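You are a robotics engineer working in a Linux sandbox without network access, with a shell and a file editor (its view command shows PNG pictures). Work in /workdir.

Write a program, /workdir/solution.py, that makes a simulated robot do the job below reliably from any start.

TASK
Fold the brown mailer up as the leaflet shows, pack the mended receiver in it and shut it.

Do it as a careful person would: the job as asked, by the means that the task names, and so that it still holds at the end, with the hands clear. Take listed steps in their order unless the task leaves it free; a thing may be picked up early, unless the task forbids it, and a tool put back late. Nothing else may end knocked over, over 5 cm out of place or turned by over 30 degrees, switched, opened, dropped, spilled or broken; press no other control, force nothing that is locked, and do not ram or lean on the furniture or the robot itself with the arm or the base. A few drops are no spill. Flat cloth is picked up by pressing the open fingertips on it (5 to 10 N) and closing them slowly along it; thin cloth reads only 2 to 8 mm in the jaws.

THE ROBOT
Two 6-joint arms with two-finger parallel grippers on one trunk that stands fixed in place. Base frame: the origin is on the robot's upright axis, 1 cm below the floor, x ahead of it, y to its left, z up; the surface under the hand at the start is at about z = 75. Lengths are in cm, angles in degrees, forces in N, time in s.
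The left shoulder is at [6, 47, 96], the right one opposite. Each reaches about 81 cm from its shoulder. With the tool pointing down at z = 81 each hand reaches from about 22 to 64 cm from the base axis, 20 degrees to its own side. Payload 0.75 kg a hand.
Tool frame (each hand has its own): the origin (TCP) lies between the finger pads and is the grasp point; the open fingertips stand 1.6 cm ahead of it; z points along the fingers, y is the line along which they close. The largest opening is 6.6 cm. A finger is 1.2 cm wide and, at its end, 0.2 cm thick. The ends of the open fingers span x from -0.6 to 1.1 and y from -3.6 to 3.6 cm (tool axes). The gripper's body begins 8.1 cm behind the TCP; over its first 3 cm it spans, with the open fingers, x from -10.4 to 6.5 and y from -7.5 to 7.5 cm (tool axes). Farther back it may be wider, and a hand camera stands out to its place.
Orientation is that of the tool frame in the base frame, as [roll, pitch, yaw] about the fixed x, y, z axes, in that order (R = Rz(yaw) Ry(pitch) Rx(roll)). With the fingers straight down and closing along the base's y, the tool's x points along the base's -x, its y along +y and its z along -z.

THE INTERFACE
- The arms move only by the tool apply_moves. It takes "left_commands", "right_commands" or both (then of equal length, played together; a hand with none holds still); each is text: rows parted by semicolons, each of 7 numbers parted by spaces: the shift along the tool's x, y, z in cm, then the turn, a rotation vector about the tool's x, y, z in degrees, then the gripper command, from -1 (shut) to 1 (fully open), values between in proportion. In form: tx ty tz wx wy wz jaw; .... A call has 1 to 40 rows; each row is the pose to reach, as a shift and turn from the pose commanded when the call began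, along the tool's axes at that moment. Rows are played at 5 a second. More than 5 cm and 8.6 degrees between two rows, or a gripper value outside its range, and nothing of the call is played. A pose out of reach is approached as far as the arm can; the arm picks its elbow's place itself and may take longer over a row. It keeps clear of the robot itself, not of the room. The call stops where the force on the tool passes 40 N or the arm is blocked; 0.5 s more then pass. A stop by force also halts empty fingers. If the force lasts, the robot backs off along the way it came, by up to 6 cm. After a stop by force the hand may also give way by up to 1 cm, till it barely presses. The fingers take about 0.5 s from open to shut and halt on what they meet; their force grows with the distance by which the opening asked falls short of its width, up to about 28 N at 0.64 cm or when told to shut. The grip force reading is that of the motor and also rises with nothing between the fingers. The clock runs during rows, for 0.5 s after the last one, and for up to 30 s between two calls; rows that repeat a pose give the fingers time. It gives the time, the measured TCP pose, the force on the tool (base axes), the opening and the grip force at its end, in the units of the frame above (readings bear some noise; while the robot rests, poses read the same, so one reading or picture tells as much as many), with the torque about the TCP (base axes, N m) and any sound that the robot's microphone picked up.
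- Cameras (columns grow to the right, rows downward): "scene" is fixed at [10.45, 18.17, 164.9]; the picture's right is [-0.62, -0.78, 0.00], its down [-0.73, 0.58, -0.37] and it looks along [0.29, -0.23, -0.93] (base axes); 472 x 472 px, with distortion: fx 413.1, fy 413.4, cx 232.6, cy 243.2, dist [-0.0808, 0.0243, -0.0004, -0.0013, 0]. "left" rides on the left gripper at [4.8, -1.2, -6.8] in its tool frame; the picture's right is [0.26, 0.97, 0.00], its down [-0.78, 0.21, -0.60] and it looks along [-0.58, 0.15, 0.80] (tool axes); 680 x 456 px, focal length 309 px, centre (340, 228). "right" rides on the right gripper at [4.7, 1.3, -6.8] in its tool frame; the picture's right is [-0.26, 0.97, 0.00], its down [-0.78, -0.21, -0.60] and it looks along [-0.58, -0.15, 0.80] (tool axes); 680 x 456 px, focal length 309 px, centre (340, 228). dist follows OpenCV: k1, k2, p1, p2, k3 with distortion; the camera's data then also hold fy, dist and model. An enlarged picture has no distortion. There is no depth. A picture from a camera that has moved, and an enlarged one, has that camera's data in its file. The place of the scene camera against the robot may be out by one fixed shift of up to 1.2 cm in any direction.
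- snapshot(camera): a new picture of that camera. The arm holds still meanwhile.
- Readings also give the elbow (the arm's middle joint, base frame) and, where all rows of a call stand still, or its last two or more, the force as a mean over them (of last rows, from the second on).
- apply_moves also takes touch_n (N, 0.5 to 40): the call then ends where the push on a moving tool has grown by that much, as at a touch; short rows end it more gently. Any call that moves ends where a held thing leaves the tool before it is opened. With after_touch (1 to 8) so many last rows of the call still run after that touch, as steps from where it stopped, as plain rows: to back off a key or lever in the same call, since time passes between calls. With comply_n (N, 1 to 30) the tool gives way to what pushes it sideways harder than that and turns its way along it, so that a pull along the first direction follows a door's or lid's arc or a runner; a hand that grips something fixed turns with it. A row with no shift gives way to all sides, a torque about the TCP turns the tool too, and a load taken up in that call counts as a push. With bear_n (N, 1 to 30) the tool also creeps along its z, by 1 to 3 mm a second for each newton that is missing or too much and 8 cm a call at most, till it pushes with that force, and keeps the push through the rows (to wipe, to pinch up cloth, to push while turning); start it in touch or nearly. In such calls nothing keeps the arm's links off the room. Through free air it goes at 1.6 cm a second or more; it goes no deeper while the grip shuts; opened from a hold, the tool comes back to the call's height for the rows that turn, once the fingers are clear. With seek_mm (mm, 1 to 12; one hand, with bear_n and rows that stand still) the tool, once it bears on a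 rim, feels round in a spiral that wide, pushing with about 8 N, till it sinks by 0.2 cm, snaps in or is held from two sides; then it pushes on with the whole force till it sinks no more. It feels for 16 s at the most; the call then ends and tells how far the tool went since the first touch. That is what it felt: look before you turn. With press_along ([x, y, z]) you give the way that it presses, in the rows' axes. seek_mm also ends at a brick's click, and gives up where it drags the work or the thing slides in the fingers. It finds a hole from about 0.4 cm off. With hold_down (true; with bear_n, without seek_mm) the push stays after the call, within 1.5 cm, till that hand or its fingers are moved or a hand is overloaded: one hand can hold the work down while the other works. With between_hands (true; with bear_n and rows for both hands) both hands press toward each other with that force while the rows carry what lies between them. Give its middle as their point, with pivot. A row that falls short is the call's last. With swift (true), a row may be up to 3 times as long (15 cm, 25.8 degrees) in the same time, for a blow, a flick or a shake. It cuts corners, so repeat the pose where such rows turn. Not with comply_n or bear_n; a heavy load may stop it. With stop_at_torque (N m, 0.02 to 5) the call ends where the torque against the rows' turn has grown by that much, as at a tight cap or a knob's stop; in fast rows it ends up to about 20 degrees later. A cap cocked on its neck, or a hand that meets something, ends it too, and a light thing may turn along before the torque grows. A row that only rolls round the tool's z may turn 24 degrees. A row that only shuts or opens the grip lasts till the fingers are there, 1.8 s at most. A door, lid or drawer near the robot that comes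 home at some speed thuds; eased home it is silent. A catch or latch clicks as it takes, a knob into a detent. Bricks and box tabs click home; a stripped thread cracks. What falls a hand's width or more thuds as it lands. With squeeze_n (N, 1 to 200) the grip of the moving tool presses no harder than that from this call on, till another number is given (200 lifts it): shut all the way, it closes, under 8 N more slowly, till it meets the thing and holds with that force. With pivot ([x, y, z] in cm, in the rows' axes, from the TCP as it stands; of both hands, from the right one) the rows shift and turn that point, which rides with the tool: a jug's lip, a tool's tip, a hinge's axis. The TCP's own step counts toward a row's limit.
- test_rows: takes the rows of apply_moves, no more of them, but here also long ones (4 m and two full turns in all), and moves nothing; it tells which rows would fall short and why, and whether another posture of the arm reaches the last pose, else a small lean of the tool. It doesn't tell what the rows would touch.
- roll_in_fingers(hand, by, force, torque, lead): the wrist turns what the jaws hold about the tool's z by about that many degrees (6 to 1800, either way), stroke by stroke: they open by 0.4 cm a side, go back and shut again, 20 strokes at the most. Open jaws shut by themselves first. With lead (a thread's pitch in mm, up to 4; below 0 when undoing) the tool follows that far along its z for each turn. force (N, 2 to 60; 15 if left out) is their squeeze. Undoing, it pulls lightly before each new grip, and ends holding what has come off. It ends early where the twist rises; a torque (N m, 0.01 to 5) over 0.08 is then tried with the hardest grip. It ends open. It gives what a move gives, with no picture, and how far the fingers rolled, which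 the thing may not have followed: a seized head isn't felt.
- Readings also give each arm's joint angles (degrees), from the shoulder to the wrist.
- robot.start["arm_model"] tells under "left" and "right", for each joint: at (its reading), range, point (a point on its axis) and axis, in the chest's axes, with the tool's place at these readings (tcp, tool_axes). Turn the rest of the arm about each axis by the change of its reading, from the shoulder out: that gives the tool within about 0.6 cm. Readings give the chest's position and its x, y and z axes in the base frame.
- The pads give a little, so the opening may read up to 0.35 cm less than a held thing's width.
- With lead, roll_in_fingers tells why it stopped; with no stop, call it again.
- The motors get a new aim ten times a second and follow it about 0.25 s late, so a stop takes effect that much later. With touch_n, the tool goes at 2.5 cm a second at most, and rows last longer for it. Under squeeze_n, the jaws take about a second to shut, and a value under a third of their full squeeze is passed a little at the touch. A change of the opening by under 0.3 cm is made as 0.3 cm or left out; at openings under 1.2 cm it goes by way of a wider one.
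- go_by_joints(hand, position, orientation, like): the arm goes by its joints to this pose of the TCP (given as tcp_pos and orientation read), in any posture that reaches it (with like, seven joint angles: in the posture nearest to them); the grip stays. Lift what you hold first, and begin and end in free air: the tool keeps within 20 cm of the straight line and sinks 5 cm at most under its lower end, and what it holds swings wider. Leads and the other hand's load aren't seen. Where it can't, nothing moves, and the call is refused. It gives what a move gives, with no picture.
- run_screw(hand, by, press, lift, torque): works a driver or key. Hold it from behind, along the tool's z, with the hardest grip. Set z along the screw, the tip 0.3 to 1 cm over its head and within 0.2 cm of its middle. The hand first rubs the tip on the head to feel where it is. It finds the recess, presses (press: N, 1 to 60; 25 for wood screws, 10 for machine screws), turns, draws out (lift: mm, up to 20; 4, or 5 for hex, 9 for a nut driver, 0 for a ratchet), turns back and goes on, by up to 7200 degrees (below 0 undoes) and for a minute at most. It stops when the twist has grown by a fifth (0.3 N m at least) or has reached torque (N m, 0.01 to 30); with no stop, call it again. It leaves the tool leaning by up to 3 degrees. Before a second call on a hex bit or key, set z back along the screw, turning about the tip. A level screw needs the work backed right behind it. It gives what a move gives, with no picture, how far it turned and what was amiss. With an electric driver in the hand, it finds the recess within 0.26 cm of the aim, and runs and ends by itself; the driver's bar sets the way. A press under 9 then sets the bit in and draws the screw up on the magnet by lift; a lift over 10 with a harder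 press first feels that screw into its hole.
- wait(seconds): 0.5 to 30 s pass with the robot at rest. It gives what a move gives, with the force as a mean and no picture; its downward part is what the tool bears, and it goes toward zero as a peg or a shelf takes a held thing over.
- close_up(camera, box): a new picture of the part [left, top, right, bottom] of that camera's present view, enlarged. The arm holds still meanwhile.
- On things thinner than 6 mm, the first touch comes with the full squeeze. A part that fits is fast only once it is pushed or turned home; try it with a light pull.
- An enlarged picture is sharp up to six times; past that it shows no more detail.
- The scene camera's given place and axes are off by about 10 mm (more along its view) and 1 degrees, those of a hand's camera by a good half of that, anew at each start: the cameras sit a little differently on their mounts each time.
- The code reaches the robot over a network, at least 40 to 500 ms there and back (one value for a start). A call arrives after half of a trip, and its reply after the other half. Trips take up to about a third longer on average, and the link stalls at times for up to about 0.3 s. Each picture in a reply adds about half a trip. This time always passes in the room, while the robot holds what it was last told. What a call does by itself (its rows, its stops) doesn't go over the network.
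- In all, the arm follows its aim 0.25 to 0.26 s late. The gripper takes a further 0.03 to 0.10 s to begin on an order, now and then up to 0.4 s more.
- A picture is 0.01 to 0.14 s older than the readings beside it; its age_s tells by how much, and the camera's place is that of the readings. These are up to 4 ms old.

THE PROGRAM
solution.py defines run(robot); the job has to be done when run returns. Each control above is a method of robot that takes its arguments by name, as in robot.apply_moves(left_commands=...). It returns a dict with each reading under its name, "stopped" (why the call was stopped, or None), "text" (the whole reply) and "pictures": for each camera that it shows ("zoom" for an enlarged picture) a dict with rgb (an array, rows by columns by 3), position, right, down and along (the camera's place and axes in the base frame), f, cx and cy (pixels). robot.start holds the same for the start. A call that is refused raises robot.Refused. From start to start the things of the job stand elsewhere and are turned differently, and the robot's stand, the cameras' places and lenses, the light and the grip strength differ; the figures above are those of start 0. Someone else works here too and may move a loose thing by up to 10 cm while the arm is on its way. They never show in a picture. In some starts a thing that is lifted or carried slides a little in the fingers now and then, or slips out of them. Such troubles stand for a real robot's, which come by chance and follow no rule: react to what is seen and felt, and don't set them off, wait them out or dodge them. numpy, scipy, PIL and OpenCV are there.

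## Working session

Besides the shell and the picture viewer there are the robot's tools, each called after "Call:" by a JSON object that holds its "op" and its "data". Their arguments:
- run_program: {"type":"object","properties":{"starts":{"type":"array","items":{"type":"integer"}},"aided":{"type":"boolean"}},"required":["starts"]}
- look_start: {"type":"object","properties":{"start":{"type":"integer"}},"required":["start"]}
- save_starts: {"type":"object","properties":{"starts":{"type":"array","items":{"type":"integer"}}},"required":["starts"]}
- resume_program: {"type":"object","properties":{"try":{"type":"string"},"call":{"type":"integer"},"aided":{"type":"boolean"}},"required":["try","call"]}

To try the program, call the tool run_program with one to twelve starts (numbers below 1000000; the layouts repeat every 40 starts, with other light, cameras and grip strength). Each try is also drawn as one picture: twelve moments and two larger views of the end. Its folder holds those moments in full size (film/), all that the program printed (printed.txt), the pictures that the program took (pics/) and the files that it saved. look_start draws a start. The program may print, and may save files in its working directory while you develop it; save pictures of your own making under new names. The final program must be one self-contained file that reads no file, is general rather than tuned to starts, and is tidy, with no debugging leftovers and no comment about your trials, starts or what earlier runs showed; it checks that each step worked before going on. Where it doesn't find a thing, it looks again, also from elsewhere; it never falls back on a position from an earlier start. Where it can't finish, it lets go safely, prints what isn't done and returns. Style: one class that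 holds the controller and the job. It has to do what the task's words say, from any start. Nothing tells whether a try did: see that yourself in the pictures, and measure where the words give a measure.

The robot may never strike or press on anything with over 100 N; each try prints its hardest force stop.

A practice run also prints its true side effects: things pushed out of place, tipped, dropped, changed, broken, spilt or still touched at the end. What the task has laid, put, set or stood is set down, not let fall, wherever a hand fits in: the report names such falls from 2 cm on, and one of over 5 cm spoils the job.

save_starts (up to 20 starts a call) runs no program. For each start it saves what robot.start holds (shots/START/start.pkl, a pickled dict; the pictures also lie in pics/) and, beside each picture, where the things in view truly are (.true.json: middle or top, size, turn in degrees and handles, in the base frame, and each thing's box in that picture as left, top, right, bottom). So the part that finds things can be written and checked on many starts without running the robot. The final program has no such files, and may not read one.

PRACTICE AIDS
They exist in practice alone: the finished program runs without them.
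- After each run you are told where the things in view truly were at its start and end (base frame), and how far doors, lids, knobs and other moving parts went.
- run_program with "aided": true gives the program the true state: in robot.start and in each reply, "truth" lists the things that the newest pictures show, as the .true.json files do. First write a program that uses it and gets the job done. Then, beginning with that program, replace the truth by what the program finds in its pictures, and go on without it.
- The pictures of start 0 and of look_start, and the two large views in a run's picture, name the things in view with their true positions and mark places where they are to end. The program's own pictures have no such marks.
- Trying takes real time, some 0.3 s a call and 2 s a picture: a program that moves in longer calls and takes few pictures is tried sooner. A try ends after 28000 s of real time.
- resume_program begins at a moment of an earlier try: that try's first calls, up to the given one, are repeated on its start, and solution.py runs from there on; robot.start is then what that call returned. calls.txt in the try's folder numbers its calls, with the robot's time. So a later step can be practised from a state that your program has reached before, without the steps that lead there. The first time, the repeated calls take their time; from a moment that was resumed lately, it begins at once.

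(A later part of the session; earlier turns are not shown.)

View /workdir/runs/003_start34/pics/001_zoom.png

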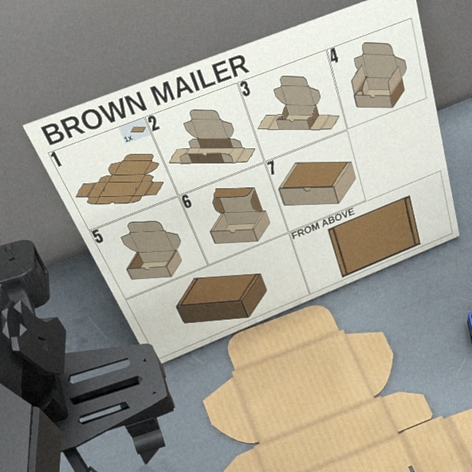

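Call:
{"op": "run_program", "data": {"starts": [132,133,134,135,136,137,138,139,140,141,142,143]}}

```text
start 132: the program ran to its end; ended at 1099 s after 382 calls; force stops 0; side effects: none; picture: runs/123_start132/film.png
truly, at the start (base frame, cm): brown mailer middle [31.8, 9.4, 74.0], turned -74.0 degrees; mended receiver middle [48.7, -4.2, 75.1], turned -76.0 degrees; brown mailer inside top [32.1, 9.5, 74.2], turned -74.0 degrees; brown mailer right front ear middle [27.1, -2.5, 74.0], turned to -0.0 degrees (shut 90.0, open 0.0); brown mailer right wall top middle [35.5, -4.1, 74.0], turned to -0.0 degrees (shut 90.0, open 0.0); brown mailer right outer wall middle [34.7, -1.2, 74.0], turned to -0.0 degrees (shut 90.0, open 0.0); brown mailer right inner wall middle [36.3, -6.9, 74.0], turned to -0.0 degrees (shut 90.0, open 0.0); brown mailer left back ear middle [36.4, 21.3, 74.0], turned to 0.0 degrees (shut 90.0, open 0.0); brown mailer left wall top middle [28.0, 22.8, 74.0], turned to -0.0 degrees (shut 90.0, open 0.0); brown mailer left inner wall middle [27.2, 25.6, 74.0], turned to -0.0 degrees (shut 90.0, open 0.0); brown mailer left outer wall middle [28.8, 20.0, 74.0], turned to -0.0 degrees (shut 90.0, open 0.0); brown mailer front wall middle [24.3, 7.3, 74.0], turned to 0.0 degrees (shut 90.0, open 0.0); brown mailer left lid wing middle [44.3, 22.3, 74.0], turned to 0.0 degrees (shut 90.0, open 0.0); brown mailer right back ear middle [41.9, 1.6, 74.0], turned to 0.0 degrees (shut 90.0, open 0.0); brown mailer left front ear middle [21.6, 17.2, 74.0], turned to -0.0 degrees (shut 90.0, open 0.0); brown mailer back wall middle [39.3, 11.5, 74.0], turned to -0.0 degrees (shut 90.0, open 0.0)
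truly, at the end (base frame, cm): brown mailer right wall top middle [37.4, -4.1, 79.3], turned to 94.8 degrees (shut 90.0, open 0.0); brown mailer left wall top middle [37.0, 11.9, 79.3], turned to 93.0 degrees (shut 90.0, open 0.0); brown mailer right outer wall middle [37.4, -4.4, 76.7], turned to 89.5 degrees (shut 90.0, open 0.0); brown mailer left outer wall middle [37.0, 12.3, 76.7], turned to 89.5 degrees (shut 90.0, open 0.0); brown mailer right lid wing middle [37.5, -3.3, 77.2], turned to 89.7 degrees (shut 90.0, open 0.0); brown mailer right inner wall middle [37.4, -3.7, 76.7], turned to 84.4 degrees (shut 90.0, open 0.0); brown mailer left lid wing middle [37.1, 11.2, 77.2], turned to 88.8 degrees (shut 90.0, open 0.0); brown mailer left inner wall middle [37.0, 11.6, 76.7], turned to 86.2 degrees (shut 90.0, open 0.0); racing wheel middle [41.3, -29.9, 77.5], turned 5.0 degrees; racing wheel middle [33.0, -30.6, 77.5], turned 5.0 degrees; brown mailer lid middle [37.3, 3.9, 79.1], turned to 91.5 degrees (shut 90.0, open 0.0); brown mailer front wall middle [32.0, 3.8, 76.6], turned to 89.3 degrees (shut 90.0, open 0.0); brown mailer tuck flap middle [32.3, 3.8, 76.6], turned to 88.0 degrees (shut 90.0, open 0.0); brown mailer back wall middle [42.3, 4.0, 76.7], turned to 91.2 degrees (shut 90.0, open 0.0); wheel board middle [37.3, -33.7, 74.5], turned -85.0 degrees; racing wheel middle [41.9, -36.7, 77.5], turned -175.0 degrees
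truly, parts that move: brown mailer right front ear turns from 90 (shut) to 0 (open) degrees: -0 at the start, -35.8 to 153.7 on the way, 89.4 at the end; brown mailer right wall top turns from 90 (shut) to 0 (open) degrees: -0 at the start, -0.5 to 98.8 on the way, 94.8 at the end; brown mailer right outer wall turns from 90 (shut) to 0 (open) degrees: -0 at the start, -0 to 90.5 on the way, 89.5 at the end; brown mailer right inner wall turns from 90 (shut) to 0 (open) degrees: -0 at the start, -0 to 109 on the way, 84.4 at the end; brown mailer left back ear turns from 90 (shut) to 0 (open) degrees: 0 at the start, -33.4 to 148.3 on the way, 89.4 at the end; brown mailer left wall top turns from 90 (shut) to 0 (open) degrees: -0 at the start, -0 to 95.8 on the way, 93 at the end; brown mailer left inner wall turns from 90 (shut) to 0 (open) degrees: -0 at the start, -0 to 110.4 on the way, 86.2 at the end; brown mailer left outer wall turns from 90 (shut) to 0 (open) degrees: -0 at the start, -0 to 90.4 on the way, 89.5 at the end
The receiver is packed and the mailer is shut.

start 133: the program ran to its end; ended at 943 s after 339 calls; force stops 0; side effects: none; picture: runs/123_start133/film.png
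truly, at the start (base frame, cm): brown mailer middle [38.2, 5.8, 73.3], turned -82.0 degrees; mended receiver middle [49.0, -18.2, 74.3], turned -140.0 degrees; brown mailer inside top [38.6, 5.9, 73.4], turned -82.0 degrees; brown mailer left outer wall middle [36.6, 16.7, 73.3], turned to -0.0 degrees (shut 90.0, open 0.0); brown mailer left back ear middle [44.3, 17.0, 73.3], turned to 0.0 degrees (shut 90.0, open 0.0); brown mailer left wall top middle [36.2, 19.6, 73.3], turned to -0.0 degrees (shut 90.0, open 0.0); brown mailer left inner wall middle [35.8, 22.5, 73.3], turned to -0.0 degrees (shut 90.0, open 0.0); brown mailer back wall middle [45.9, 6.9, 73.3], turned to -0.0 degrees (shut 90.0, open 0.0); brown mailer left front ear middle [29.1, 14.8, 73.3], turned to -0.0 degrees (shut 90.0, open 0.0); brown mailer front wall middle [30.5, 4.7, 73.3], turned to 0.0 degrees (shut 90.0, open 0.0); brown mailer left lid wing middle [52.2, 17.0, 73.3], turned to 0.0 degrees (shut 90.0, open 0.0); brown mailer lid middle [53.5, 8.0, 73.3], turned to -0.0 degrees (shut 90.0, open 0.0); brown mailer right back ear middle [47.2, -3.2, 73.3], turned to 0.0 degrees (shut 90.0, open 0.0); brown mailer right outer wall middle [39.8, -5.1, 73.3], turned to -0.0 degrees (shut 90.0, open 0.0); brown mailer right front ear middle [32.1, -5.4, 73.3], turned to -0.0 degrees (shut 90.0, open 0.0); brown mailer right inner wall middle [40.6, -10.9, 73.3], turned to -0.0 degrees (shut 90.0, open 0.0)
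truly, at the end (base frame, cm): brown mailer left wall top middle [37.8, 11.6, 78.6], turned to 85.3 degrees (shut 90.0, open 0.0); brown mailer right wall top middle [37.2, -4.4, 78.6], turned to 91.6 degrees (shut 90.0, open 0.0); brown mailer right outer wall middle [37.2, -4.7, 75.9], turned to 89.5 degrees (shut 90.0, open 0.0); brown mailer left outer wall middle [37.8, 12.0, 75.9], turned to 89.5 degrees (shut 90.0, open 0.0); brown mailer right lid wing middle [37.3, -3.6, 76.4], turned to 88.8 degrees (shut 90.0, open 0.0); brown mailer left lid wing middle [37.8, 10.9, 76.4], turned to 88.8 degrees (shut 90.0, open 0.0); brown mailer left inner wall middle [37.8, 11.3, 76.1], turned to 93.9 degrees (shut 90.0, open 0.0); brown mailer right inner wall middle [37.2, -4.0, 76.0], turned to 87.6 degrees (shut 90.0, open 0.0); brown mailer lid middle [37.5, 3.6, 78.3], turned to 91.5 degrees (shut 90.0, open 0.0); brown mailer front wall middle [32.3, 3.8, 75.9], turned to 89.3 degrees (shut 90.0, open 0.0); brown mailer tuck flap middle [32.6, 3.8, 75.8], turned to 88.0 degrees (shut 90.0, open 0.0); brown mailer back wall middle [42.6, 3.4, 75.9], turned to 91.2 degrees (shut 90.0, open 0.0); racing wheel middle [34.4, -43.9, 76.7], turned -2.0 degrees; racing wheel middle [42.8, -44.2, 76.7], turned -2.0 degrees; wheel board middle [38.4, -47.5, 73.7], turned -92.0 degrees; racing wheel middle [34.2, -50.7, 76.7], turned 178.0 degrees
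truly, parts that move: brown mailer left outer wall turns from 90 (shut) to 0 (open) degrees: -0 at the start, -0 to 90.4 on the way, 89.5 at the end; brown mailer left back ear turns from 90 (shut) to 0 (open) degrees: 0 at the start, -27.8 to 151.2 on the way, 89.4 at the end; brown mailer left wall top turns from 90 (shut) to 0 (open) degrees: -0 at the start, -0 to 98.3 on the way, 85.3 at the end; brown mailer left inner wall turns from 90 (shut) to 0 (open) degrees: -0 at the start, -0 to 109 on the way, 93.9 at the end; brown mailer back wall turns from 90 (shut) to 0 (open) degrees: -0 at the start, -0 to 141.4 on the way, 91.2 at the end; brown mailer left front ear turns from 90 (shut) to 0 (open) degrees: -0 at the start, -22 to 152.4 on the way, 89.4 at the end; brown mailer front wall turns from 90 (shut) to 0 (open) degrees: 0 at the start, 0 to 144.1 on the way, 89.3 at the end; brown mailer left lid wing turns from 90 (shut) to 0 (open) degrees: 0 at the start, -15 to 141.3 on the way, 88.8 at the end
The receiver is packed and the mailer is shut.

start 134: the program ran to its end; ended at 975 s after 356 calls; force stops 0; side effects: none; picture: runs/123_start134/film.png
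truly, at the start (base frame, cm): brown mailer middle [30.8, 15.1, 73.4], turned -91.0 degrees; mended receiver middle [40.1, -16.4, 74.4], turned -59.0 degrees; brown mailer inside top [31.2, 15.1, 73.5], turned -91.0 degrees; brown mailer right inner wall middle [30.6, -1.8, 73.4], turned to -0.0 degrees (shut 90.0, open 0.0); brown mailer right wall top middle [30.6, 1.1, 73.4], turned to -0.0 degrees (shut 90.0, open 0.0); brown mailer right outer wall middle [30.7, 4.1, 73.4], turned to -0.0 degrees (shut 90.0, open 0.0); brown mailer right back ear middle [38.4, 4.7, 73.4], turned to 0.0 degrees (shut 90.0, open 0.0); brown mailer right front ear middle [23.0, 5.0, 73.4], turned to -0.0 degrees (shut 90.0, open 0.0); brown mailer right lid wing middle [46.2, 5.8, 73.4], turned to 0.0 degrees (shut 90.0, open 0.0); brown mailer left back ear middle [38.6, 25.2, 73.4], turned to 0.0 degrees (shut 90.0, open 0.0); brown mailer left wall top middle [31.0, 29.1, 73.4], turned to -0.0 degrees (shut 90.0, open 0.0); brown mailer left outer wall middle [31.0, 26.1, 73.4], turned to -0.0 degrees (shut 90.0, open 0.0); brown mailer left inner wall middle [31.0, 32.0, 73.4], turned to -0.0 degrees (shut 90.0, open 0.0); brown mailer back wall middle [38.6, 15.0, 73.4], turned to -0.0 degrees (shut 90.0, open 0.0); brown mailer left lid wing middle [46.5, 24.0, 73.4], turned to 0.0 degrees (shut 90.0, open 0.0); brown mailer left front ear middle [23.3, 25.4, 73.4], turned to -0.0 degrees (shut 90.0, open 0.0)
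truly, at the end (base frame, cm): brown mailer right wall top middle [37.6, -4.3, 78.7], turned to 90.5 degrees (shut 90.0, open 0.0); brown mailer left wall top middle [37.4, 11.7, 78.7], turned to 87.5 degrees (shut 90.0, open 0.0); brown mailer right outer wall middle [37.6, -4.7, 76.1], turned to 89.5 degrees (shut 90.0, open 0.0); brown mailer left outer wall middle [37.4, 12.1, 76.1], turned to 89.5 degrees (shut 90.0, open 0.0); brown mailer right lid wing middle [37.6, -3.5, 76.5], turned to 88.8 degrees (shut 90.0, open 0.0); brown mailer left lid wing middle [37.5, 10.9, 76.5], turned to 88.8 degrees (shut 90.0, open 0.0); brown mailer left inner wall middle [37.4, 11.3, 76.2], turned to 91.7 degrees (shut 90.0, open 0.0); brown mailer right inner wall middle [37.6, -3.9, 76.1], turned to 88.7 degrees (shut 90.0, open 0.0); brown mailer lid middle [37.5, 3.7, 78.5], turned to 91.5 degrees (shut 90.0, open 0.0); brown mailer front wall middle [32.3, 3.6, 76.0], turned to 89.3 degrees (shut 90.0, open 0.0); brown mailer tuck flap middle [32.6, 3.6, 75.9], turned to 88.0 degrees (shut 90.0, open 0.0); racing wheel middle [33.6, -34.9, 76.8], turned -2.0 degrees; brown mailer back wall middle [42.6, 3.7, 76.1], turned to 91.2 degrees (shut 90.0, open 0.0); racing wheel middle [42.0, -35.2, 76.8], turned -2.0 degrees; wheel board middle [37.6, -38.4, 73.8], turned -92.0 degrees; racing wheel middle [33.4, -41.7, 76.8], turned 178.0 degrees
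truly, parts that move: brown mailer right inner wall turns from 90 (shut) to 0 (open) degrees: -0 at the start, -0 to 108.7 on the way, 88.7 at the end; brown mailer right wall top turns from 90 (shut) to 0 (open) degrees: -0 at the start, -0.5 to 98.1 on the way, 90.5 at the end; brown mailer right outer wall turns from 90 (shut) to 0 (open) degrees: -0 at the start, -0 to 90.1 on the way, 89.5 at the end; brown mailer right back ear turns from 90 (shut) to 0 (open) degrees: 0 at the start, -27.8 to 151.7 on the way, 89.4 at the end; brown mailer right front ear turns from 90 (shut) to 0 (open) degrees: -0 at the start, -31.3 to 152.5 on the way, 89.4 at the end; brown mailer right lid wing turns from 90 (shut) to 0 (open) degrees: 0 at the start, 0 to 148.8 on the way, 88.8 at the end; brown mailer left back ear turns from 90 (shut) to 0 (open) degrees: 0 at the start, -27.8 to 149.4 on the way, 89.4 at the end; brown mailer left wall top turns from 90 (shut) to 0 (open) degrees: -0 at the start, -0 to 98.3 on the way, 87.5 at the end
putting the receiver aside: the receiver is no longer where it was
The receiver is packed and the mailer is shut.

start 135: the program ran to its end; ended at 1080 s after 354 calls; force stops 0; side effects: none; picture: runs/123_start135/film.png
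truly, at the start (base frame, cm): brown mailer middle [38.1, 10.3, 74.3], turned -113.0 degrees; mended receiver middle [52.2, -14.5, 75.3], turned -24.0 degrees; brown mailer inside top [38.4, 10.1, 74.4], turned -113.0 degrees; brown mailer left inner wall middle [44.7, 25.8, 74.3], turned to -0.0 degrees (shut 90.0, open 0.0); brown mailer left wall top middle [43.6, 23.1, 74.3], turned to -0.0 degrees (shut 90.0, open 0.0); brown mailer left outer wall middle [42.4, 20.4, 74.3], turned to -0.0 degrees (shut 90.0, open 0.0); brown mailer left front ear middle [35.1, 22.7, 74.3], turned to -0.0 degrees (shut 90.0, open 0.0); brown mailer right inner wall middle [31.4, -5.2, 74.3], turned to -0.0 degrees (shut 90.0, open 0.0); brown mailer right wall top middle [32.5, -2.6, 74.3], turned to -0.0 degrees (shut 90.0, open 0.0); brown mailer left back ear middle [49.1, 16.6, 74.3], turned to 0.0 degrees (shut 90.0, open 0.0); brown mailer right outer wall middle [33.7, 0.2, 74.3], turned to -0.0 degrees (shut 90.0, open 0.0); brown mailer right back ear middle [41.0, -2.1, 74.3], turned to 0.0 degrees (shut 90.0, open 0.0); brown mailer front wall middle [30.9, 13.4, 74.3], turned to 0.0 degrees (shut 90.0, open 0.0); brown mailer right front ear middle [27.0, 3.9, 74.3], turned to -0.0 degrees (shut 90.0, open 0.0); brown mailer right lid wing middle [48.7, -4.2, 74.3], turned to 0.0 degrees (shut 90.0, open 0.0); brown mailer back wall middle [45.2, 7.2, 74.3], turned to -0.0 degrees (shut 90.0, open 0.0)
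truly, at the end (base frame, cm): brown mailer right wall top middle [37.6, -3.5, 79.6], turned to 94.0 degrees (shut 90.0, open 0.0); brown mailer left wall top middle [37.6, 12.5, 79.6], turned to 87.8 degrees (shut 90.0, open 0.0); brown mailer right outer wall middle [37.6, -3.9, 77.0], turned to 89.5 degrees (shut 90.0, open 0.0); brown mailer left outer wall middle [37.6, 12.8, 77.0], turned to 89.5 degrees (shut 90.0, open 0.0); brown mailer right lid wing middle [37.6, -2.8, 77.4], turned to 88.8 degrees (shut 90.0, open 0.0); brown mailer left lid wing middle [37.7, 11.7, 77.4], turned to 88.8 degrees (shut 90.0, open 0.0); brown mailer right inner wall middle [37.6, -3.2, 77.0], turned to 85.2 degrees (shut 90.0, open 0.0); brown mailer left inner wall middle [37.6, 12.1, 77.0], turned to 91.4 degrees (shut 90.0, open 0.0); brown mailer lid middle [37.6, 4.5, 79.4], turned to 91.5 degrees (shut 90.0, open 0.0); brown mailer front wall middle [32.4, 4.5, 76.9], turned to 89.3 degrees (shut 90.0, open 0.0); brown mailer tuck flap middle [32.7, 4.5, 76.8], turned to 88.0 degrees (shut 90.0, open 0.0); brown mailer back wall middle [42.7, 4.4, 77.0], turned to 91.2 degrees (shut 90.0, open 0.0); racing wheel middle [37.1, -35.7, 77.7], turned -1.0 degrees; racing wheel middle [45.5, -35.8, 77.7], turned -1.0 degrees; wheel board middle [41.2, -39.2, 74.7], turned -91.0 degrees; racing wheel middle [37.1, -42.5, 77.7], turned 179.0 degrees
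truly, parts that move: brown mailer left inner wall turns from 90 (shut) to 0 (open) degrees: -0 at the start, -0 to 109.4 on the way, 91.4 at the end; brown mailer left wall top turns from 90 (shut) to 0 (open) degrees: -0 at the start, -0 to 98.5 on the way, 87.8 at the end; brown mailer left outer wall turns from 90 (shut) to 0 (open) degrees: -0 at the start, -0 to 90.5 on the way, 89.5 at the end; brown mailer left front ear turns from 90 (shut) to 0 (open) degrees: -0 at the start, -34.3 to 152.3 on the way, 89.4 at the end; brown mailer right inner wall turns from 90 (shut) to 0 (open) degrees: -0 at the start, -0 to 109.7 on the way, 85.2 at the end; brown mailer right wall top turns from 90 (shut) to 0 (open) degrees: -0 at the start, -0.5 to 97.8 on the way, 94 at the end; brown mailer left back ear turns from 90 (shut) to 0 (open) degrees: 0 at the start, -27.8 to 150.6 on the way, 89.4 at the end; brown mailer right outer wall turns from 90 (shut) to 0 (open) degrees: -0 at the start, -0 to 90.5 on the way, 89.5 at the end
The receiver is packed and the mailer is shut.

start 136: the program ran to its end; ended at 973 s after 352 calls; force stops 0; side effects: none; picture: runs/123_start136/film.png
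truly, at the start (base frame, cm): brown mailer middle [30.9, -7.1, 74.5], turned -116.0 degrees; mended receiver middle [35.5, -32.7, 75.6], turned 63.0 degrees; brown mailer inside top [31.2, -7.3, 74.7], turned -116.0 degrees; racing wheel middle [31.5, -47.8, 78.0], turned -3.0 degrees; racing wheel middle [39.9, -48.2, 78.0], turned -3.0 degrees; racing wheel middle [31.2, -54.6, 78.0], turned 177.0 degrees; racing wheel middle [39.6, -55.0, 78.0], turned 177.0 degrees; wheel board middle [35.4, -51.4, 75.0], turned -93.0 degrees; car battery middle [52.5, -48.0, 75.5], turned -93.0 degrees; brown mailer left front ear middle [28.5, 5.4, 74.5], turned to -0.0 degrees (shut 90.0, open 0.0); brown mailer front wall middle [23.9, -3.7, 74.5], turned to 0.0 degrees (shut 90.0, open 0.0); brown mailer left outer wall middle [35.7, 2.7, 74.5], turned to -0.0 degrees (shut 90.0, open 0.0); brown mailer left wall top middle [37.0, 5.4, 74.5], turned to -0.0 degrees (shut 90.0, open 0.0); battery strap middle [52.5, -54.8, 75.1], turned -93.0 degrees; brown mailer left inner wall middle [38.3, 8.0, 74.5], turned to -0.0 degrees (shut 90.0, open 0.0); brown mailer left back ear middle [42.2, -1.3, 74.5], turned to 0.0 degrees (shut 90.0, open 0.0)
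truly, at the end (base frame, cm): brown mailer left wall top middle [38.2, 12.1, 79.9], turned to 87.7 degrees (shut 90.0, open 0.0); brown mailer right wall top middle [38.4, -4.0, 79.8], turned to 92.0 degrees (shut 90.0, open 0.0); brown mailer left outer wall middle [38.2, 12.4, 77.2], turned to 89.5 degrees (shut 90.0, open 0.0); brown mailer right outer wall middle [38.4, -4.3, 77.2], turned to 89.5 degrees (shut 90.0, open 0.0); brown mailer left lid wing middle [38.3, 11.3, 77.7], turned to 88.8 degrees (shut 90.0, open 0.0); brown mailer right lid wing middle [38.5, -3.2, 77.7], turned to 88.8 degrees (shut 90.0, open 0.0); brown mailer left inner wall middle [38.2, 11.7, 77.3], turned to 91.5 degrees (shut 90.0, open 0.0); brown mailer right inner wall middle [38.4, -3.6, 77.2], turned to 87.2 degrees (shut 90.0, open 0.0); brown mailer lid middle [38.4, 4.0, 79.6], turned to 91.5 degrees (shut 90.0, open 0.0); brown mailer front wall middle [33.1, 4.0, 77.2], turned to 89.3 degrees (shut 90.0, open 0.0); brown mailer tuck flap middle [33.4, 4.0, 77.1], turned to 88.0 degrees (shut 90.0, open 0.0); brown mailer back wall middle [43.4, 4.1, 77.2], turned to 91.2 degrees (shut 90.0, open 0.0); racing wheel middle [39.9, -48.2, 78.0], turned -3.0 degrees; leaflet middle [72.8, -1.5, 87.7], turned -93.0 degrees; car battery middle [52.5, -48.0, 75.5], turned -93.0 degrees; wheel board middle [35.4, -51.4, 75.0], turned -93.0 degrees
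truly, parts that move: brown mailer left front ear turns from 90 (shut) to 0 (open) degrees: -0 at the start, -36.5 to 149.5 on the way, 89.4 at the end; brown mailer front wall turns from 90 (shut) to 0 (open) degrees: 0 at the start, 0 to 148.8 on the way, 89.3 at the end; brown mailer left outer wall turns from 90 (shut) to 0 (open) degrees: -0 at the start, -0 to 90.5 on the way, 89.5 at the end; brown mailer left wall top turns from 90 (shut) to 0 (open) degrees: -0 at the start, -0 to 98.3 on the way, 87.7 at the end; brown mailer left inner wall turns from 90 (shut) to 0 (open) degrees: -0 at the start, -0 to 109.1 on the way, 91.5 at the end; brown mailer left back ear turns from 90 (shut) to 0 (open) degrees: 0 at the start, -28.8 to 149.1 on the way, 89.4 at the end; brown mailer back wall turns from 90 (shut) to 0 (open) degrees: -0 at the start, -0 to 148.5 on the way, 91.2 at the end; brown mailer right back ear turns from 90 (shut) to 0 (open) degrees: 0 at the start, -28.8 to 150.2 on the way, 89.4 at the end
The receiver is packed and the mailer is shut.

start 137: the program ran to its end; ended at 1109 s after 344 calls; force stops 0; side effects: none; picture: runs/123_start137/film.png
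truly, at the start (base frame, cm): brown mailer middle [37.3, 1.1, 73.7], turned -65.0 degrees; mended receiver middle [35.2, -26.5, 74.8], turned 86.0 degrees; brown mailer inside top [37.7, 1.3, 73.9], turned -65.0 degrees; brown mailer left outer wall middle [32.7, 11.1, 73.7], turned to -0.0 degrees (shut 90.0, open 0.0); brown mailer right inner wall middle [44.4, -14.2, 73.7], turned to -0.0 degrees (shut 90.0, open 0.0); brown mailer left wall top middle [31.5, 13.8, 73.7], turned to -0.0 degrees (shut 90.0, open 0.0); brown mailer left front ear middle [26.1, 7.2, 73.7], turned to -0.0 degrees (shut 90.0, open 0.0); brown mailer right wall top middle [43.2, -11.6, 73.7], turned to -0.0 degrees (shut 90.0, open 0.0); brown mailer left back ear middle [40.0, 13.6, 73.7], turned to 0.0 degrees (shut 90.0, open 0.0); brown mailer left inner wall middle [30.3, 16.5, 73.7], turned to -0.0 degrees (shut 90.0, open 0.0); brown mailer right front ear middle [34.7, -11.3, 73.7], turned to -0.0 degrees (shut 90.0, open 0.0); brown mailer front wall middle [30.3, -2.1, 73.7], turned to 0.0 degrees (shut 90.0, open 0.0); brown mailer right outer wall middle [42.0, -8.8, 73.7], turned to -0.0 degrees (shut 90.0, open 0.0); brown mailer back wall middle [44.4, 4.4, 73.7], turned to -0.0 degrees (shut 90.0, open 0.0); racing wheel middle [39.5, -42.2, 77.2], turned -4.0 degrees; racing wheel middle [31.1, -41.6, 77.2], turned -4.0 degrees
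truly, at the end (base frame, cm): brown mailer right wall top middle [37.9, -4.2, 79.1], turned to 80.8 degrees (shut 90.0, open 0.0); brown mailer left wall top middle [37.6, 11.9, 79.0], turned to 90.1 degrees (shut 90.0, open 0.0); brown mailer right outer wall middle [37.9, -4.5, 76.4], turned to 89.5 degrees (shut 90.0, open 0.0); brown mailer left outer wall middle [37.6, 12.2, 76.4], turned to 89.5 degrees (shut 90.0, open 0.0); brown mailer right lid wing middle [37.9, -3.4, 76.9], turned to 88.8 degrees (shut 90.0, open 0.0); brown mailer right inner wall middle [37.9, -3.8, 76.6], turned to 98.3 degrees (shut 90.0, open 0.0); brown mailer left lid wing middle [37.7, 11.1, 76.9], turned to 88.8 degrees (shut 90.0, open 0.0); brown mailer left inner wall middle [37.6, 11.5, 76.5], turned to 89.1 degrees (shut 90.0, open 0.0); brown mailer lid middle [37.8, 3.9, 78.8], turned to 91.5 degrees (shut 90.0, open 0.0); brown mailer front wall middle [32.6, 3.8, 76.4], turned to 89.3 degrees (shut 90.0, open 0.0); brown mailer tuck flap middle [32.9, 3.8, 76.3], turned to 88.0 degrees (shut 90.0, open 0.0); brown mailer back wall middle [42.9, 3.9, 76.4], turned to 91.2 degrees (shut 90.0, open 0.0); racing wheel middle [39.5, -42.2, 77.2], turned -4.0 degrees; wheel board middle [35.0, -45.3, 74.2], turned -94.0 degrees; car battery middle [52.1, -42.2, 74.7], turned -94.0 degrees; racing wheel middle [39.1, -49.0, 77.2], turned 176.0 degrees
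truly, parts that move: brown mailer left outer wall turns from 90 (shut) to 0 (open) degrees: -0 at the start, -0 to 90.4 on the way, 89.5 at the end; brown mailer right inner wall turns from 90 (shut) to 0 (open) degrees: -0 at the start, -0 to 111.2 on the way, 98.3 at the end; brown mailer left wall top turns from 90 (shut) to 0 (open) degrees: -0 at the start, -0 to 98.3 on the way, 90.1 at the end; brown mailer left front ear turns from 90 (shut) to 0 (open) degrees: -0 at the start, -48.8 to 150.5 on the way, 89.4 at the end; brown mailer right wall top turns from 90 (shut) to 0 (open) degrees: -0 at the start, -0.6 to 98.2 on the way, 80.8 at the end; brown mailer left back ear turns from 90 (shut) to 0 (open) degrees: 0 at the start, -27.8 to 153.6 on the way, 89.4 at the end; brown mailer left inner wall turns from 90 (shut) to 0 (open) degrees: -0 at the start, -0 to 109 on the way, 89.1 at the end; brown mailer right front ear turns from 90 (shut) to 0 (open) degrees: -0 at the start, -48.8 to 148.9 on the way, 89.4 at the end
The receiver is packed and the mailer is shut.

start 138: the program ran to its end; ended at 1028 s after 376 calls; force stops 0; side effects: none; picture: runs/123_start138/film.png
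truly, at the start (base frame, cm): brown mailer middle [26.7, 5.7, 73.5], turned -82.0 degrees; mended receiver middle [33.2, -16.9, 74.6], turned 178.0 degrees; brown mailer inside top [27.1, 5.8, 73.7], turned -82.0 degrees; brown mailer left lid wing middle [40.8, 17.0, 73.5], turned to 0.0 degrees (shut 90.0, open 0.0); brown mailer left back ear middle [32.9, 17.0, 73.5], turned to 0.0 degrees (shut 90.0, open 0.0); brown mailer right inner wall middle [29.2, -11.0, 73.5], turned to -0.0 degrees (shut 90.0, open 0.0); brown mailer lid middle [42.0, 8.0, 73.5], turned to -0.0 degrees (shut 90.0, open 0.0); brown mailer right wall top middle [28.7, -8.1, 73.5], turned to -0.0 degrees (shut 90.0, open 0.0); brown mailer back wall middle [34.5, 6.9, 73.5], turned to -0.0 degrees (shut 90.0, open 0.0); brown mailer right outer wall middle [28.3, -5.1, 73.5], turned to -0.0 degrees (shut 90.0, open 0.0); brown mailer right back ear middle [35.8, -3.3, 73.5], turned to 0.0 degrees (shut 90.0, open 0.0); brown mailer left outer wall middle [25.2, 16.6, 73.5], turned to -0.0 degrees (shut 90.0, open 0.0); brown mailer left wall top middle [24.7, 19.6, 73.5], turned to -0.0 degrees (shut 90.0, open 0.0); brown mailer tuck flap middle [49.2, 9.0, 73.5], turned to -0.0 degrees (shut 90.0, open 0.0); brown mailer left inner wall middle [24.3, 22.5, 73.5], turned to -0.0 degrees (shut 90.0, open 0.0); brown mailer right front ear middle [20.6, -5.5, 73.5], turned to -0.0 degrees (shut 90.0, open 0.0)
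truly, at the end (base frame, cm): brown mailer right wall top middle [37.5, -4.0, 78.8], turned to 94.8 degrees (shut 90.0, open 0.0); brown mailer left wall top middle [37.4, 12.1, 78.8], turned to 91.1 degrees (shut 90.0, open 0.0); brown mailer right outer wall middle [37.5, -4.3, 76.2], turned to 89.5 degrees (shut 90.0, open 0.0); brown mailer left outer wall middle [37.4, 12.4, 76.2], turned to 89.5 degrees (shut 90.0, open 0.0); brown mailer right lid wing middle [37.6, -3.2, 76.7], turned to 88.8 degrees (shut 90.0, open 0.0); brown mailer left lid wing middle [37.5, 11.3, 76.7], turned to 88.8 degrees (shut 90.0, open 0.0); brown mailer right inner wall middle [37.5, -3.6, 76.2], turned to 84.4 degrees (shut 90.0, open 0.0); brown mailer left inner wall middle [37.4, 11.7, 76.2], turned to 88.1 degrees (shut 90.0, open 0.0); brown mailer lid middle [37.5, 4.1, 78.6], turned to 91.5 degrees (shut 90.0, open 0.0); brown mailer front wall middle [32.3, 4.0, 76.1], turned to 89.3 degrees (shut 90.0, open 0.0); brown mailer tuck flap middle [32.6, 4.0, 76.1], turned to 88.0 degrees (shut 90.0, open 0.0); brown mailer back wall middle [42.6, 4.1, 76.2], turned to 91.2 degrees (shut 90.0, open 0.0); racing wheel middle [35.0, -35.9, 77.0], turned -4.0 degrees; racing wheel middle [26.6, -35.4, 77.0], turned -4.0 degrees; car battery middle [47.6, -35.9, 74.5], turned -94.0 degrees; wheel board middle [30.5, -39.0, 74.0], turned -94.0 degrees
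truly, parts that move: brown mailer left lid wing turns from 90 (shut) to 0 (open) degrees: 0 at the start, -18.3 to 148.9 on the way, 88.8 at the end; brown mailer left back ear turns from 90 (shut) to 0 (open) degrees: 0 at the start, -30.6 to 148.5 on the way, 89.4 at the end; brown mailer right inner wall turns from 90 (shut) to 0 (open) degrees: -0 at the start, -0 to 109.3 on the way, 84.4 at the end; brown mailer lid turns from 90 (shut) to 0 (open) degrees: -0 at the start, -6 to 91.5 on the way, 91.5 at the end; brown mailer right wall top turns from 90 (shut) to 0 (open) degrees: -0 at the start, -0.6 to 98.6 on the way, 94.8 at the end; brown mailer back wall turns from 90 (shut) to 0 (open) degrees: -0 at the start, -0 to 148.9 on the way, 91.2 at the end; brown mailer right outer wall turns from 90 (shut) to 0 (open) degrees: -0 at the start, -0 to 90.5 on the way, 89.5 at the end; brown mailer right back ear turns from 90 (shut) to 0 (open) degrees: 0 at the start, -30.6 to 150.8 on the way, 89.4 at the end
putting the receiver aside: the receiver is no longer where it was
The receiver is packed and the mailer is shut.

start 139: the program ran to its end; ended at 1122 s after 356 calls; force stops 0; side effects: none; picture: runs/123_start139/film.png
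truly, at the start (base frame, cm): brown mailer middle [38.1, 8.8, 73.9], turned -98.0 degrees; mended receiver middle [50.4, -17.2, 74.9], turned 173.0 degrees; brown mailer inside top [38.5, 8.7, 74.0], turned -98.0 degrees; brown mailer left outer wall middle [39.7, 19.7, 73.9], turned to -0.0 degrees (shut 90.0, open 0.0); brown mailer left wall top middle [40.1, 22.6, 73.9], turned to -0.0 degrees (shut 90.0, open 0.0); brown mailer right inner wall middle [35.7, -7.9, 73.9], turned to -0.0 degrees (shut 90.0, open 0.0); brown mailer left front ear middle [32.0, 20.0, 73.9], turned to -0.0 degrees (shut 90.0, open 0.0); brown mailer left inner wall middle [40.5, 25.5, 73.9], turned to -0.0 degrees (shut 90.0, open 0.0); brown mailer right wall top middle [36.1, -5.1, 73.9], turned to -0.0 degrees (shut 90.0, open 0.0); brown mailer left back ear middle [47.2, 17.8, 73.9], turned to 0.0 degrees (shut 90.0, open 0.0); brown mailer front wall middle [30.4, 9.9, 73.9], turned to 0.0 degrees (shut 90.0, open 0.0); brown mailer right outer wall middle [36.5, -2.1, 73.9], turned to -0.0 degrees (shut 90.0, open 0.0); brown mailer right back ear middle [44.2, -2.4, 73.9], turned to 0.0 degrees (shut 90.0, open 0.0); brown mailer back wall middle [45.8, 7.6, 73.9], turned to -0.0 degrees (shut 90.0, open 0.0); brown mailer right lid wing middle [52.1, -2.5, 73.9], turned to 0.0 degrees (shut 90.0, open 0.0); brown mailer right front ear middle [29.0, -0.2, 73.9], turned to -0.0 degrees (shut 90.0, open 0.0)
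truly, at the end (base frame, cm): brown mailer left wall top middle [37.0, 12.1, 79.2], turned to 86.1 degrees (shut 90.0, open 0.0); brown mailer right wall top middle [37.2, -3.9, 79.2], turned to 84.3 degrees (shut 90.0, open 0.0); brown mailer left outer wall middle [37.0, 12.5, 76.6], turned to 89.5 degrees (shut 90.0, open 0.0); brown mailer right outer wall middle [37.2, -4.2, 76.6], turned to 89.5 degrees (shut 90.0, open 0.0); brown mailer left lid wing middle [37.1, 11.4, 77.0], turned to 88.8 degrees (shut 90.0, open 0.0); brown mailer right lid wing middle [37.2, -3.1, 77.0], turned to 88.8 degrees (shut 90.0, open 0.0); brown mailer right inner wall middle [37.2, -3.5, 76.7], turned to 94.9 degrees (shut 90.0, open 0.0); brown mailer left inner wall middle [37.0, 11.8, 76.7], turned to 93.1 degrees (shut 90.0, open 0.0); brown mailer lid middle [37.1, 4.1, 79.0], turned to 91.5 degrees (shut 90.0, open 0.0); brown mailer front wall middle [31.9, 4.1, 76.5], turned to 89.3 degrees (shut 90.0, open 0.0); brown mailer tuck flap middle [32.2, 4.1, 76.4], turned to 88.0 degrees (shut 90.0, open 0.0); brown mailer back wall middle [42.2, 4.2, 76.6], turned to 91.2 degrees (shut 90.0, open 0.0); racing wheel middle [37.1, -37.5, 77.3], turned -2.0 degrees; racing wheel middle [45.5, -37.8, 77.3], turned -2.0 degrees; wheel board middle [41.1, -41.0, 74.3], turned -91.0 degrees; racing wheel middle [36.9, -44.3, 77.3], turned 179.0 degrees
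truly, parts that move: brown mailer left outer wall turns from 90 (shut) to 0 (open) degrees: -0 at the start, -0 to 90.4 on the way, 89.5 at the end; brown mailer left wall top turns from 90 (shut) to 0 (open) degrees: -0 at the start, -0 to 98.3 on the way, 86.1 at the end; brown mailer right inner wall turns from 90 (shut) to 0 (open) degrees: -0 at the start, -0 to 109.1 on the way, 94.9 at the end; brown mailer left front ear turns from 90 (shut) to 0 (open) degrees: -0 at the start, -53.7 to 147.2 on the way, 89.4 at the end; brown mailer left inner wall turns from 90 (shut) to 0 (open) degrees: -0 at the start, -0 to 109.1 on the way, 93.1 at the end; brown mailer right wall top turns from 90 (shut) to 0 (open) degrees: -0 at the start, -0.5 to 98.2 on the way, 84.3 at the end; brown mailer left back ear turns from 90 (shut) to 0 (open) degrees: 0 at the start, -28.5 to 148.6 on the way, 89.4 at the end; brown mailer front wall turns from 90 (shut) to 0 (open) degrees: 0 at the start, 0 to 153.2 on the way, 89.3 at the end
The receiver is packed and the mailer is shut.

start 140: the program ran to its end; ended at 1019 s after 355 calls; force stops 0; side effects: none; picture: runs/123_start140/film.png
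truly, at the start (base frame, cm): brown mailer middle [40.0, 8.9, 74.8], turned -82.0 degrees; mended receiver middle [56.8, -17.7, 75.9], turned 123.0 degrees; brown mailer inside top [40.4, 8.9, 75.0], turned -82.0 degrees; brown mailer left wall top middle [38.1, 22.7, 74.8], turned to -0.0 degrees (shut 90.0, open 0.0); brown mailer left inner wall middle [37.7, 25.6, 74.8], turned to -0.0 degrees (shut 90.0, open 0.0); brown mailer left outer wall middle [38.5, 19.8, 74.8], turned to -0.0 degrees (shut 90.0, open 0.0); brown mailer left back ear middle [46.2, 20.0, 74.8], turned to 0.0 degrees (shut 90.0, open 0.0); brown mailer left front ear middle [31.0, 18.0, 74.8], turned to -0.0 degrees (shut 90.0, open 0.0); brown mailer front wall middle [32.3, 7.8, 74.8], turned to 0.0 degrees (shut 90.0, open 0.0); brown mailer back wall middle [47.7, 9.9, 74.8], turned to -0.0 degrees (shut 90.0, open 0.0); brown mailer left lid wing middle [54.2, 20.0, 74.8], turned to 0.0 degrees (shut 90.0, open 0.0); brown mailer right inner wall middle [42.2, -7.9, 74.8], turned to -0.0 degrees (shut 90.0, open 0.0); brown mailer right front ear middle [33.8, -2.3, 74.8], turned to -0.0 degrees (shut 90.0, open 0.0); brown mailer lid middle [55.3, 10.9, 74.8], turned to -0.0 degrees (shut 90.0, open 0.0); brown mailer right wall top middle [41.8, -5.0, 74.8], turned to -0.0 degrees (shut 90.0, open 0.0); brown mailer right outer wall middle [41.5, -2.0, 74.8], turned to -0.0 degrees (shut 90.0, open 0.0)
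truly, at the end (base frame, cm): brown mailer left wall top middle [37.8, 11.6, 80.2], turned to 86.5 degrees (shut 90.0, open 0.0); brown mailer right wall top middle [37.8, -4.5, 80.1], turned to 94.7 degrees (shut 90.0, open 0.0); brown mailer left outer wall middle [37.8, 11.9, 77.5], turned to 89.5 degrees (shut 90.0, open 0.0); brown mailer right outer wall middle [37.8, -4.8, 77.5], turned to 89.5 degrees (shut 90.0, open 0.0); brown mailer left lid wing middle [37.8, 10.8, 78.0], turned to 88.8 degrees (shut 90.0, open 0.0); brown mailer right lid wing middle [37.8, -3.7, 78.0], turned to 88.8 degrees (shut 90.0, open 0.0); brown mailer left inner wall middle [37.8, 11.2, 77.6], turned to 92.7 degrees (shut 90.0, open 0.0); brown mailer right inner wall middle [37.8, -4.1, 77.5], turned to 84.5 degrees (shut 90.0, open 0.0); brown mailer lid middle [37.8, 3.6, 79.9], turned to 91.5 degrees (shut 90.0, open 0.0); racing wheel middle [34.3, -34.6, 78.3], turned -5.0 degrees; brown mailer front wall middle [32.6, 3.6, 77.4], turned to 89.3 degrees (shut 90.0, open 0.0); brown mailer tuck flap middle [32.9, 3.6, 77.4], turned to 88.0 degrees (shut 90.0, open 0.0); brown mailer back wall middle [42.9, 3.6, 77.5], turned to 91.2 degrees (shut 90.0, open 0.0); racing wheel middle [42.7, -35.3, 78.3], turned -5.0 degrees; wheel board middle [38.1, -38.4, 75.3], turned -95.0 degrees; car battery middle [55.3, -35.6, 75.8], turned -95.0 degrees
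truly, parts that move: brown mailer left wall top turns from 90 (shut) to 0 (open) degrees: -0 at the start, -0 to 98.5 on the way, 86.5 at the end; brown mailer left inner wall turns from 90 (shut) to 0 (open) degrees: -0 at the start, -0 to 109.2 on the way, 92.7 at the end; brown mailer left outer wall turns from 90 (shut) to 0 (open) degrees: -0 at the start, -0 to 90.4 on the way, 89.5 at the end; brown mailer left back ear turns from 90 (shut) to 0 (open) degrees: 0 at the start, -27.8 to 149.8 on the way, 89.4 at the end; brown mailer left front ear turns from 90 (shut) to 0 (open) degrees: -0 at the start, -42.5 to 153.6 on the way, 89.4 at the end; brown mailer front wall turns from 90 (shut) to 0 (open) degrees: 0 at the start, 0 to 150.2 on the way, 89.3 at the end; brown mailer back wall turns from 90 (shut) to 0 (open) degrees: -0 at the start, -0 to 148.2 on the way, 91.2 at the end; brown mailer left lid wing turns from 90 (shut) to 0 (open) degrees: 0 at the start, -18.6 to 145.6 on the way, 88.8 at the end
The receiver is packed and the mailer is shut.

start 141: the program ran to its end; ended at 1023 s after 334 calls; force stops 0; side effects: none; picture: runs/123_start141/film.png
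truly, at the start (base frame, cm): brown mailer middle [42.5, 11.0, 73.3], turned -95.0 degrees; mended receiver middle [59.3, -14.3, 74.4], turned -1.0 degrees; brown mailer inside top [42.9, 11.0, 73.5], turned -95.0 degrees; brown mailer left front ear middle [35.8, 21.9, 73.3], turned to -0.0 degrees (shut 90.0, open 0.0); brown mailer left wall top middle [43.7, 25.0, 73.3], turned to -0.0 degrees (shut 90.0, open 0.0); brown mailer left inner wall middle [44.0, 27.9, 73.3], turned to -0.0 degrees (shut 90.0, open 0.0); brown mailer left outer wall middle [43.5, 22.0, 73.3], turned to -0.0 degrees (shut 90.0, open 0.0); brown mailer front wall middle [34.8, 11.7, 73.3], turned to 0.0 degrees (shut 90.0, open 0.0); brown mailer left back ear middle [51.0, 20.6, 73.3], turned to 0.0 degrees (shut 90.0, open 0.0); brown mailer right inner wall middle [41.1, -5.8, 73.3], turned to -0.0 degrees (shut 90.0, open 0.0); brown mailer right wall top middle [41.4, -2.9, 73.3], turned to -0.0 degrees (shut 90.0, open 0.0); brown mailer right front ear middle [34.1, 1.5, 73.3], turned to -0.0 degrees (shut 90.0, open 0.0); brown mailer right outer wall middle [41.6, 0.1, 73.3], turned to -0.0 degrees (shut 90.0, open 0.0); brown mailer back wall middle [50.3, 10.4, 73.3], turned to -0.0 degrees (shut 90.0, open 0.0); brown mailer left lid wing middle [58.8, 18.8, 73.3], turned to 0.0 degrees (shut 90.0, open 0.0); racing wheel middle [35.1, -33.0, 76.8], turned -4.0 degrees
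truly, at the end (base frame, cm): brown mailer left wall top middle [37.6, 11.4, 78.7], turned to 81.0 degrees (shut 90.0, open 0.0); brown mailer right wall top middle [37.5, -4.6, 78.6], turned to 86.4 degrees (shut 90.0, open 0.0); brown mailer left outer wall middle [37.6, 11.7, 76.0], turned to 89.5 degrees (shut 90.0, open 0.0); brown mailer right outer wall middle [37.5, -5.0, 76.0], turned to 89.5 degrees (shut 90.0, open 0.0); brown mailer left lid wing middle [37.7, 10.6, 76.5], turned to 88.8 degrees (shut 90.0, open 0.0); brown mailer left inner wall middle [37.6, 11.0, 76.1], turned to 98.2 degrees (shut 90.0, open 0.0); brown mailer right lid wing middle [37.6, -3.9, 76.5], turned to 88.8 degrees (shut 90.0, open 0.0); brown mailer right inner wall middle [37.5, -4.3, 76.1], turned to 92.8 degrees (shut 90.0, open 0.0); brown mailer lid middle [37.6, 3.4, 78.4], turned to 91.4 degrees (shut 90.0, open 0.0); racing wheel middle [35.1, -33.0, 76.8], turned -4.0 degrees; racing wheel middle [43.5, -33.6, 76.8], turned -4.0 degrees; brown mailer front wall middle [32.4, 3.4, 75.9], turned to 89.3 degrees (shut 90.0, open 0.0); brown mailer tuck flap middle [32.7, 3.4, 75.8], turned to 88.0 degrees (shut 90.0, open 0.0); brown mailer back wall middle [42.6, 3.4, 76.0], turned to 91.2 degrees (shut 90.0, open 0.0); wheel board middle [38.9, -36.7, 73.8], turned -94.0 degrees; racing wheel middle [34.6, -39.8, 76.8], turned 176.0 degrees
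truly, parts that move: brown mailer left front ear turns from 90 (shut) to 0 (open) degrees: -0 at the start, -43.7 to 150.8 on the way, 89.4 at the end; brown mailer left wall top turns from 90 (shut) to 0 (open) degrees: -0 at the start, -0 to 98.3 on the way, 81 at the end; brown mailer left inner wall turns from 90 (shut) to 0 (open) degrees: -0 at the start, -0 to 109.1 on the way, 98.2 at the end; brown mailer left outer wall turns from 90 (shut) to 0 (open) degrees: -0 at the start, -0 to 90.2 on the way, 89.5 at the end; brown mailer front wall turns from 90 (shut) to 0 (open) degrees: 0 at the start, 0 to 150.5 on the way, 89.3 at the end; brown mailer left back ear turns from 90 (shut) to 0 (open) degrees: 0 at the start, -28.6 to 149.7 on the way, 89.5 at the end; brown mailer right inner wall turns from 90 (shut) to 0 (open) degrees: -0 at the start, -0 to 109.6 on the way, 92.8 at the end; brown mailer right wall top turns from 90 (shut) to 0 (open) degrees: -0 at the start, -0.5 to 98.2 on the way, 86.4 at the end
The receiver is packed and the mailer is shut.

start 142: the program ran to its end; ended at 1048 s after 360 calls; force stops 0; side effects: none; picture: runs/123_start142/film.png
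truly, at the start (base frame, cm): brown mailer middle [29.6, -5.9, 73.4], turned -72.0 degrees; mended receiver middle [43.2, -19.3, 74.5], turned -158.0 degrees; brown mailer inside top [30.0, -5.7, 73.6], turned -72.0 degrees; brown mailer right inner wall middle [34.8, -21.9, 73.4], turned to -0.0 degrees (shut 90.0, open 0.0); brown mailer right wall top middle [33.9, -19.2, 73.4], turned to -0.0 degrees (shut 90.0, open 0.0); racing wheel middle [34.9, -46.6, 76.9], turned -2.0 degrees; car battery middle [47.6, -46.3, 74.4], turned -92.0 degrees; brown mailer right back ear middle [40.0, -13.3, 73.4], turned to 0.0 degrees (shut 90.0, open 0.0); brown mailer right outer wall middle [33.0, -16.3, 73.4], turned to -0.0 degrees (shut 90.0, open 0.0); brown mailer right lid wing middle [47.2, -9.8, 73.4], turned to 0.0 degrees (shut 90.0, open 0.0); brown mailer left outer wall middle [26.3, 4.6, 73.4], turned to -0.0 degrees (shut 90.0, open 0.0); brown mailer left wall top middle [25.4, 7.5, 73.4], turned to -0.0 degrees (shut 90.0, open 0.0); racing wheel middle [26.6, -46.2, 76.9], turned -2.0 degrees; brown mailer left inner wall middle [24.5, 10.2, 73.4], turned to -0.0 degrees (shut 90.0, open 0.0); brown mailer left back ear middle [33.8, 6.2, 73.4], turned to 0.0 degrees (shut 90.0, open 0.0); brown mailer right front ear middle [25.4, -17.9, 73.4], turned to -0.0 degrees (shut 90.0, open 0.0)
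truly, at the end (base frame, cm): brown mailer left wall top middle [36.6, 11.6, 78.7], turned to 94.6 degrees (shut 90.0, open 0.0); brown mailer right wall top middle [37.2, -4.4, 78.7], turned to 94.5 degrees (shut 90.0, open 0.0); brown mailer left outer wall middle [36.6, 11.9, 76.1], turned to 89.5 degrees (shut 90.0, open 0.0); brown mailer right outer wall middle [37.2, -4.8, 76.1], turned to 89.5 degrees (shut 90.0, open 0.0); brown mailer left lid wing middle [36.7, 10.8, 76.6], turned to 88.8 degrees (shut 90.0, open 0.0); brown mailer right lid wing middle [37.2, -3.7, 76.6], turned to 88.8 degrees (shut 90.0, open 0.0); brown mailer left inner wall middle [36.6, 11.2, 76.1], turned to 84.6 degrees (shut 90.0, open 0.0); brown mailer right inner wall middle [37.2, -4.1, 76.1], turned to 84.7 degrees (shut 90.0, open 0.0); brown mailer lid middle [36.9, 3.6, 78.5], turned to 91.5 degrees (shut 90.0, open 0.0); brown mailer front wall middle [31.7, 3.4, 76.1], turned to 89.3 degrees (shut 90.0, open 0.0); brown mailer tuck flap middle [32.0, 3.4, 76.0], turned to 88.0 degrees (shut 90.0, open 0.0); brown mailer back wall middle [42.0, 3.8, 76.1], turned to 91.2 degrees (shut 90.0, open 0.0); racing wheel middle [34.9, -46.6, 76.9], turned -2.0 degrees; leaflet middle [68.3, -1.8, 86.6], turned -92.0 degrees; car battery middle [47.6, -46.3, 74.4], turned -92.0 degrees; wheel board middle [30.5, -49.8, 73.9], turned -92.0 degrees
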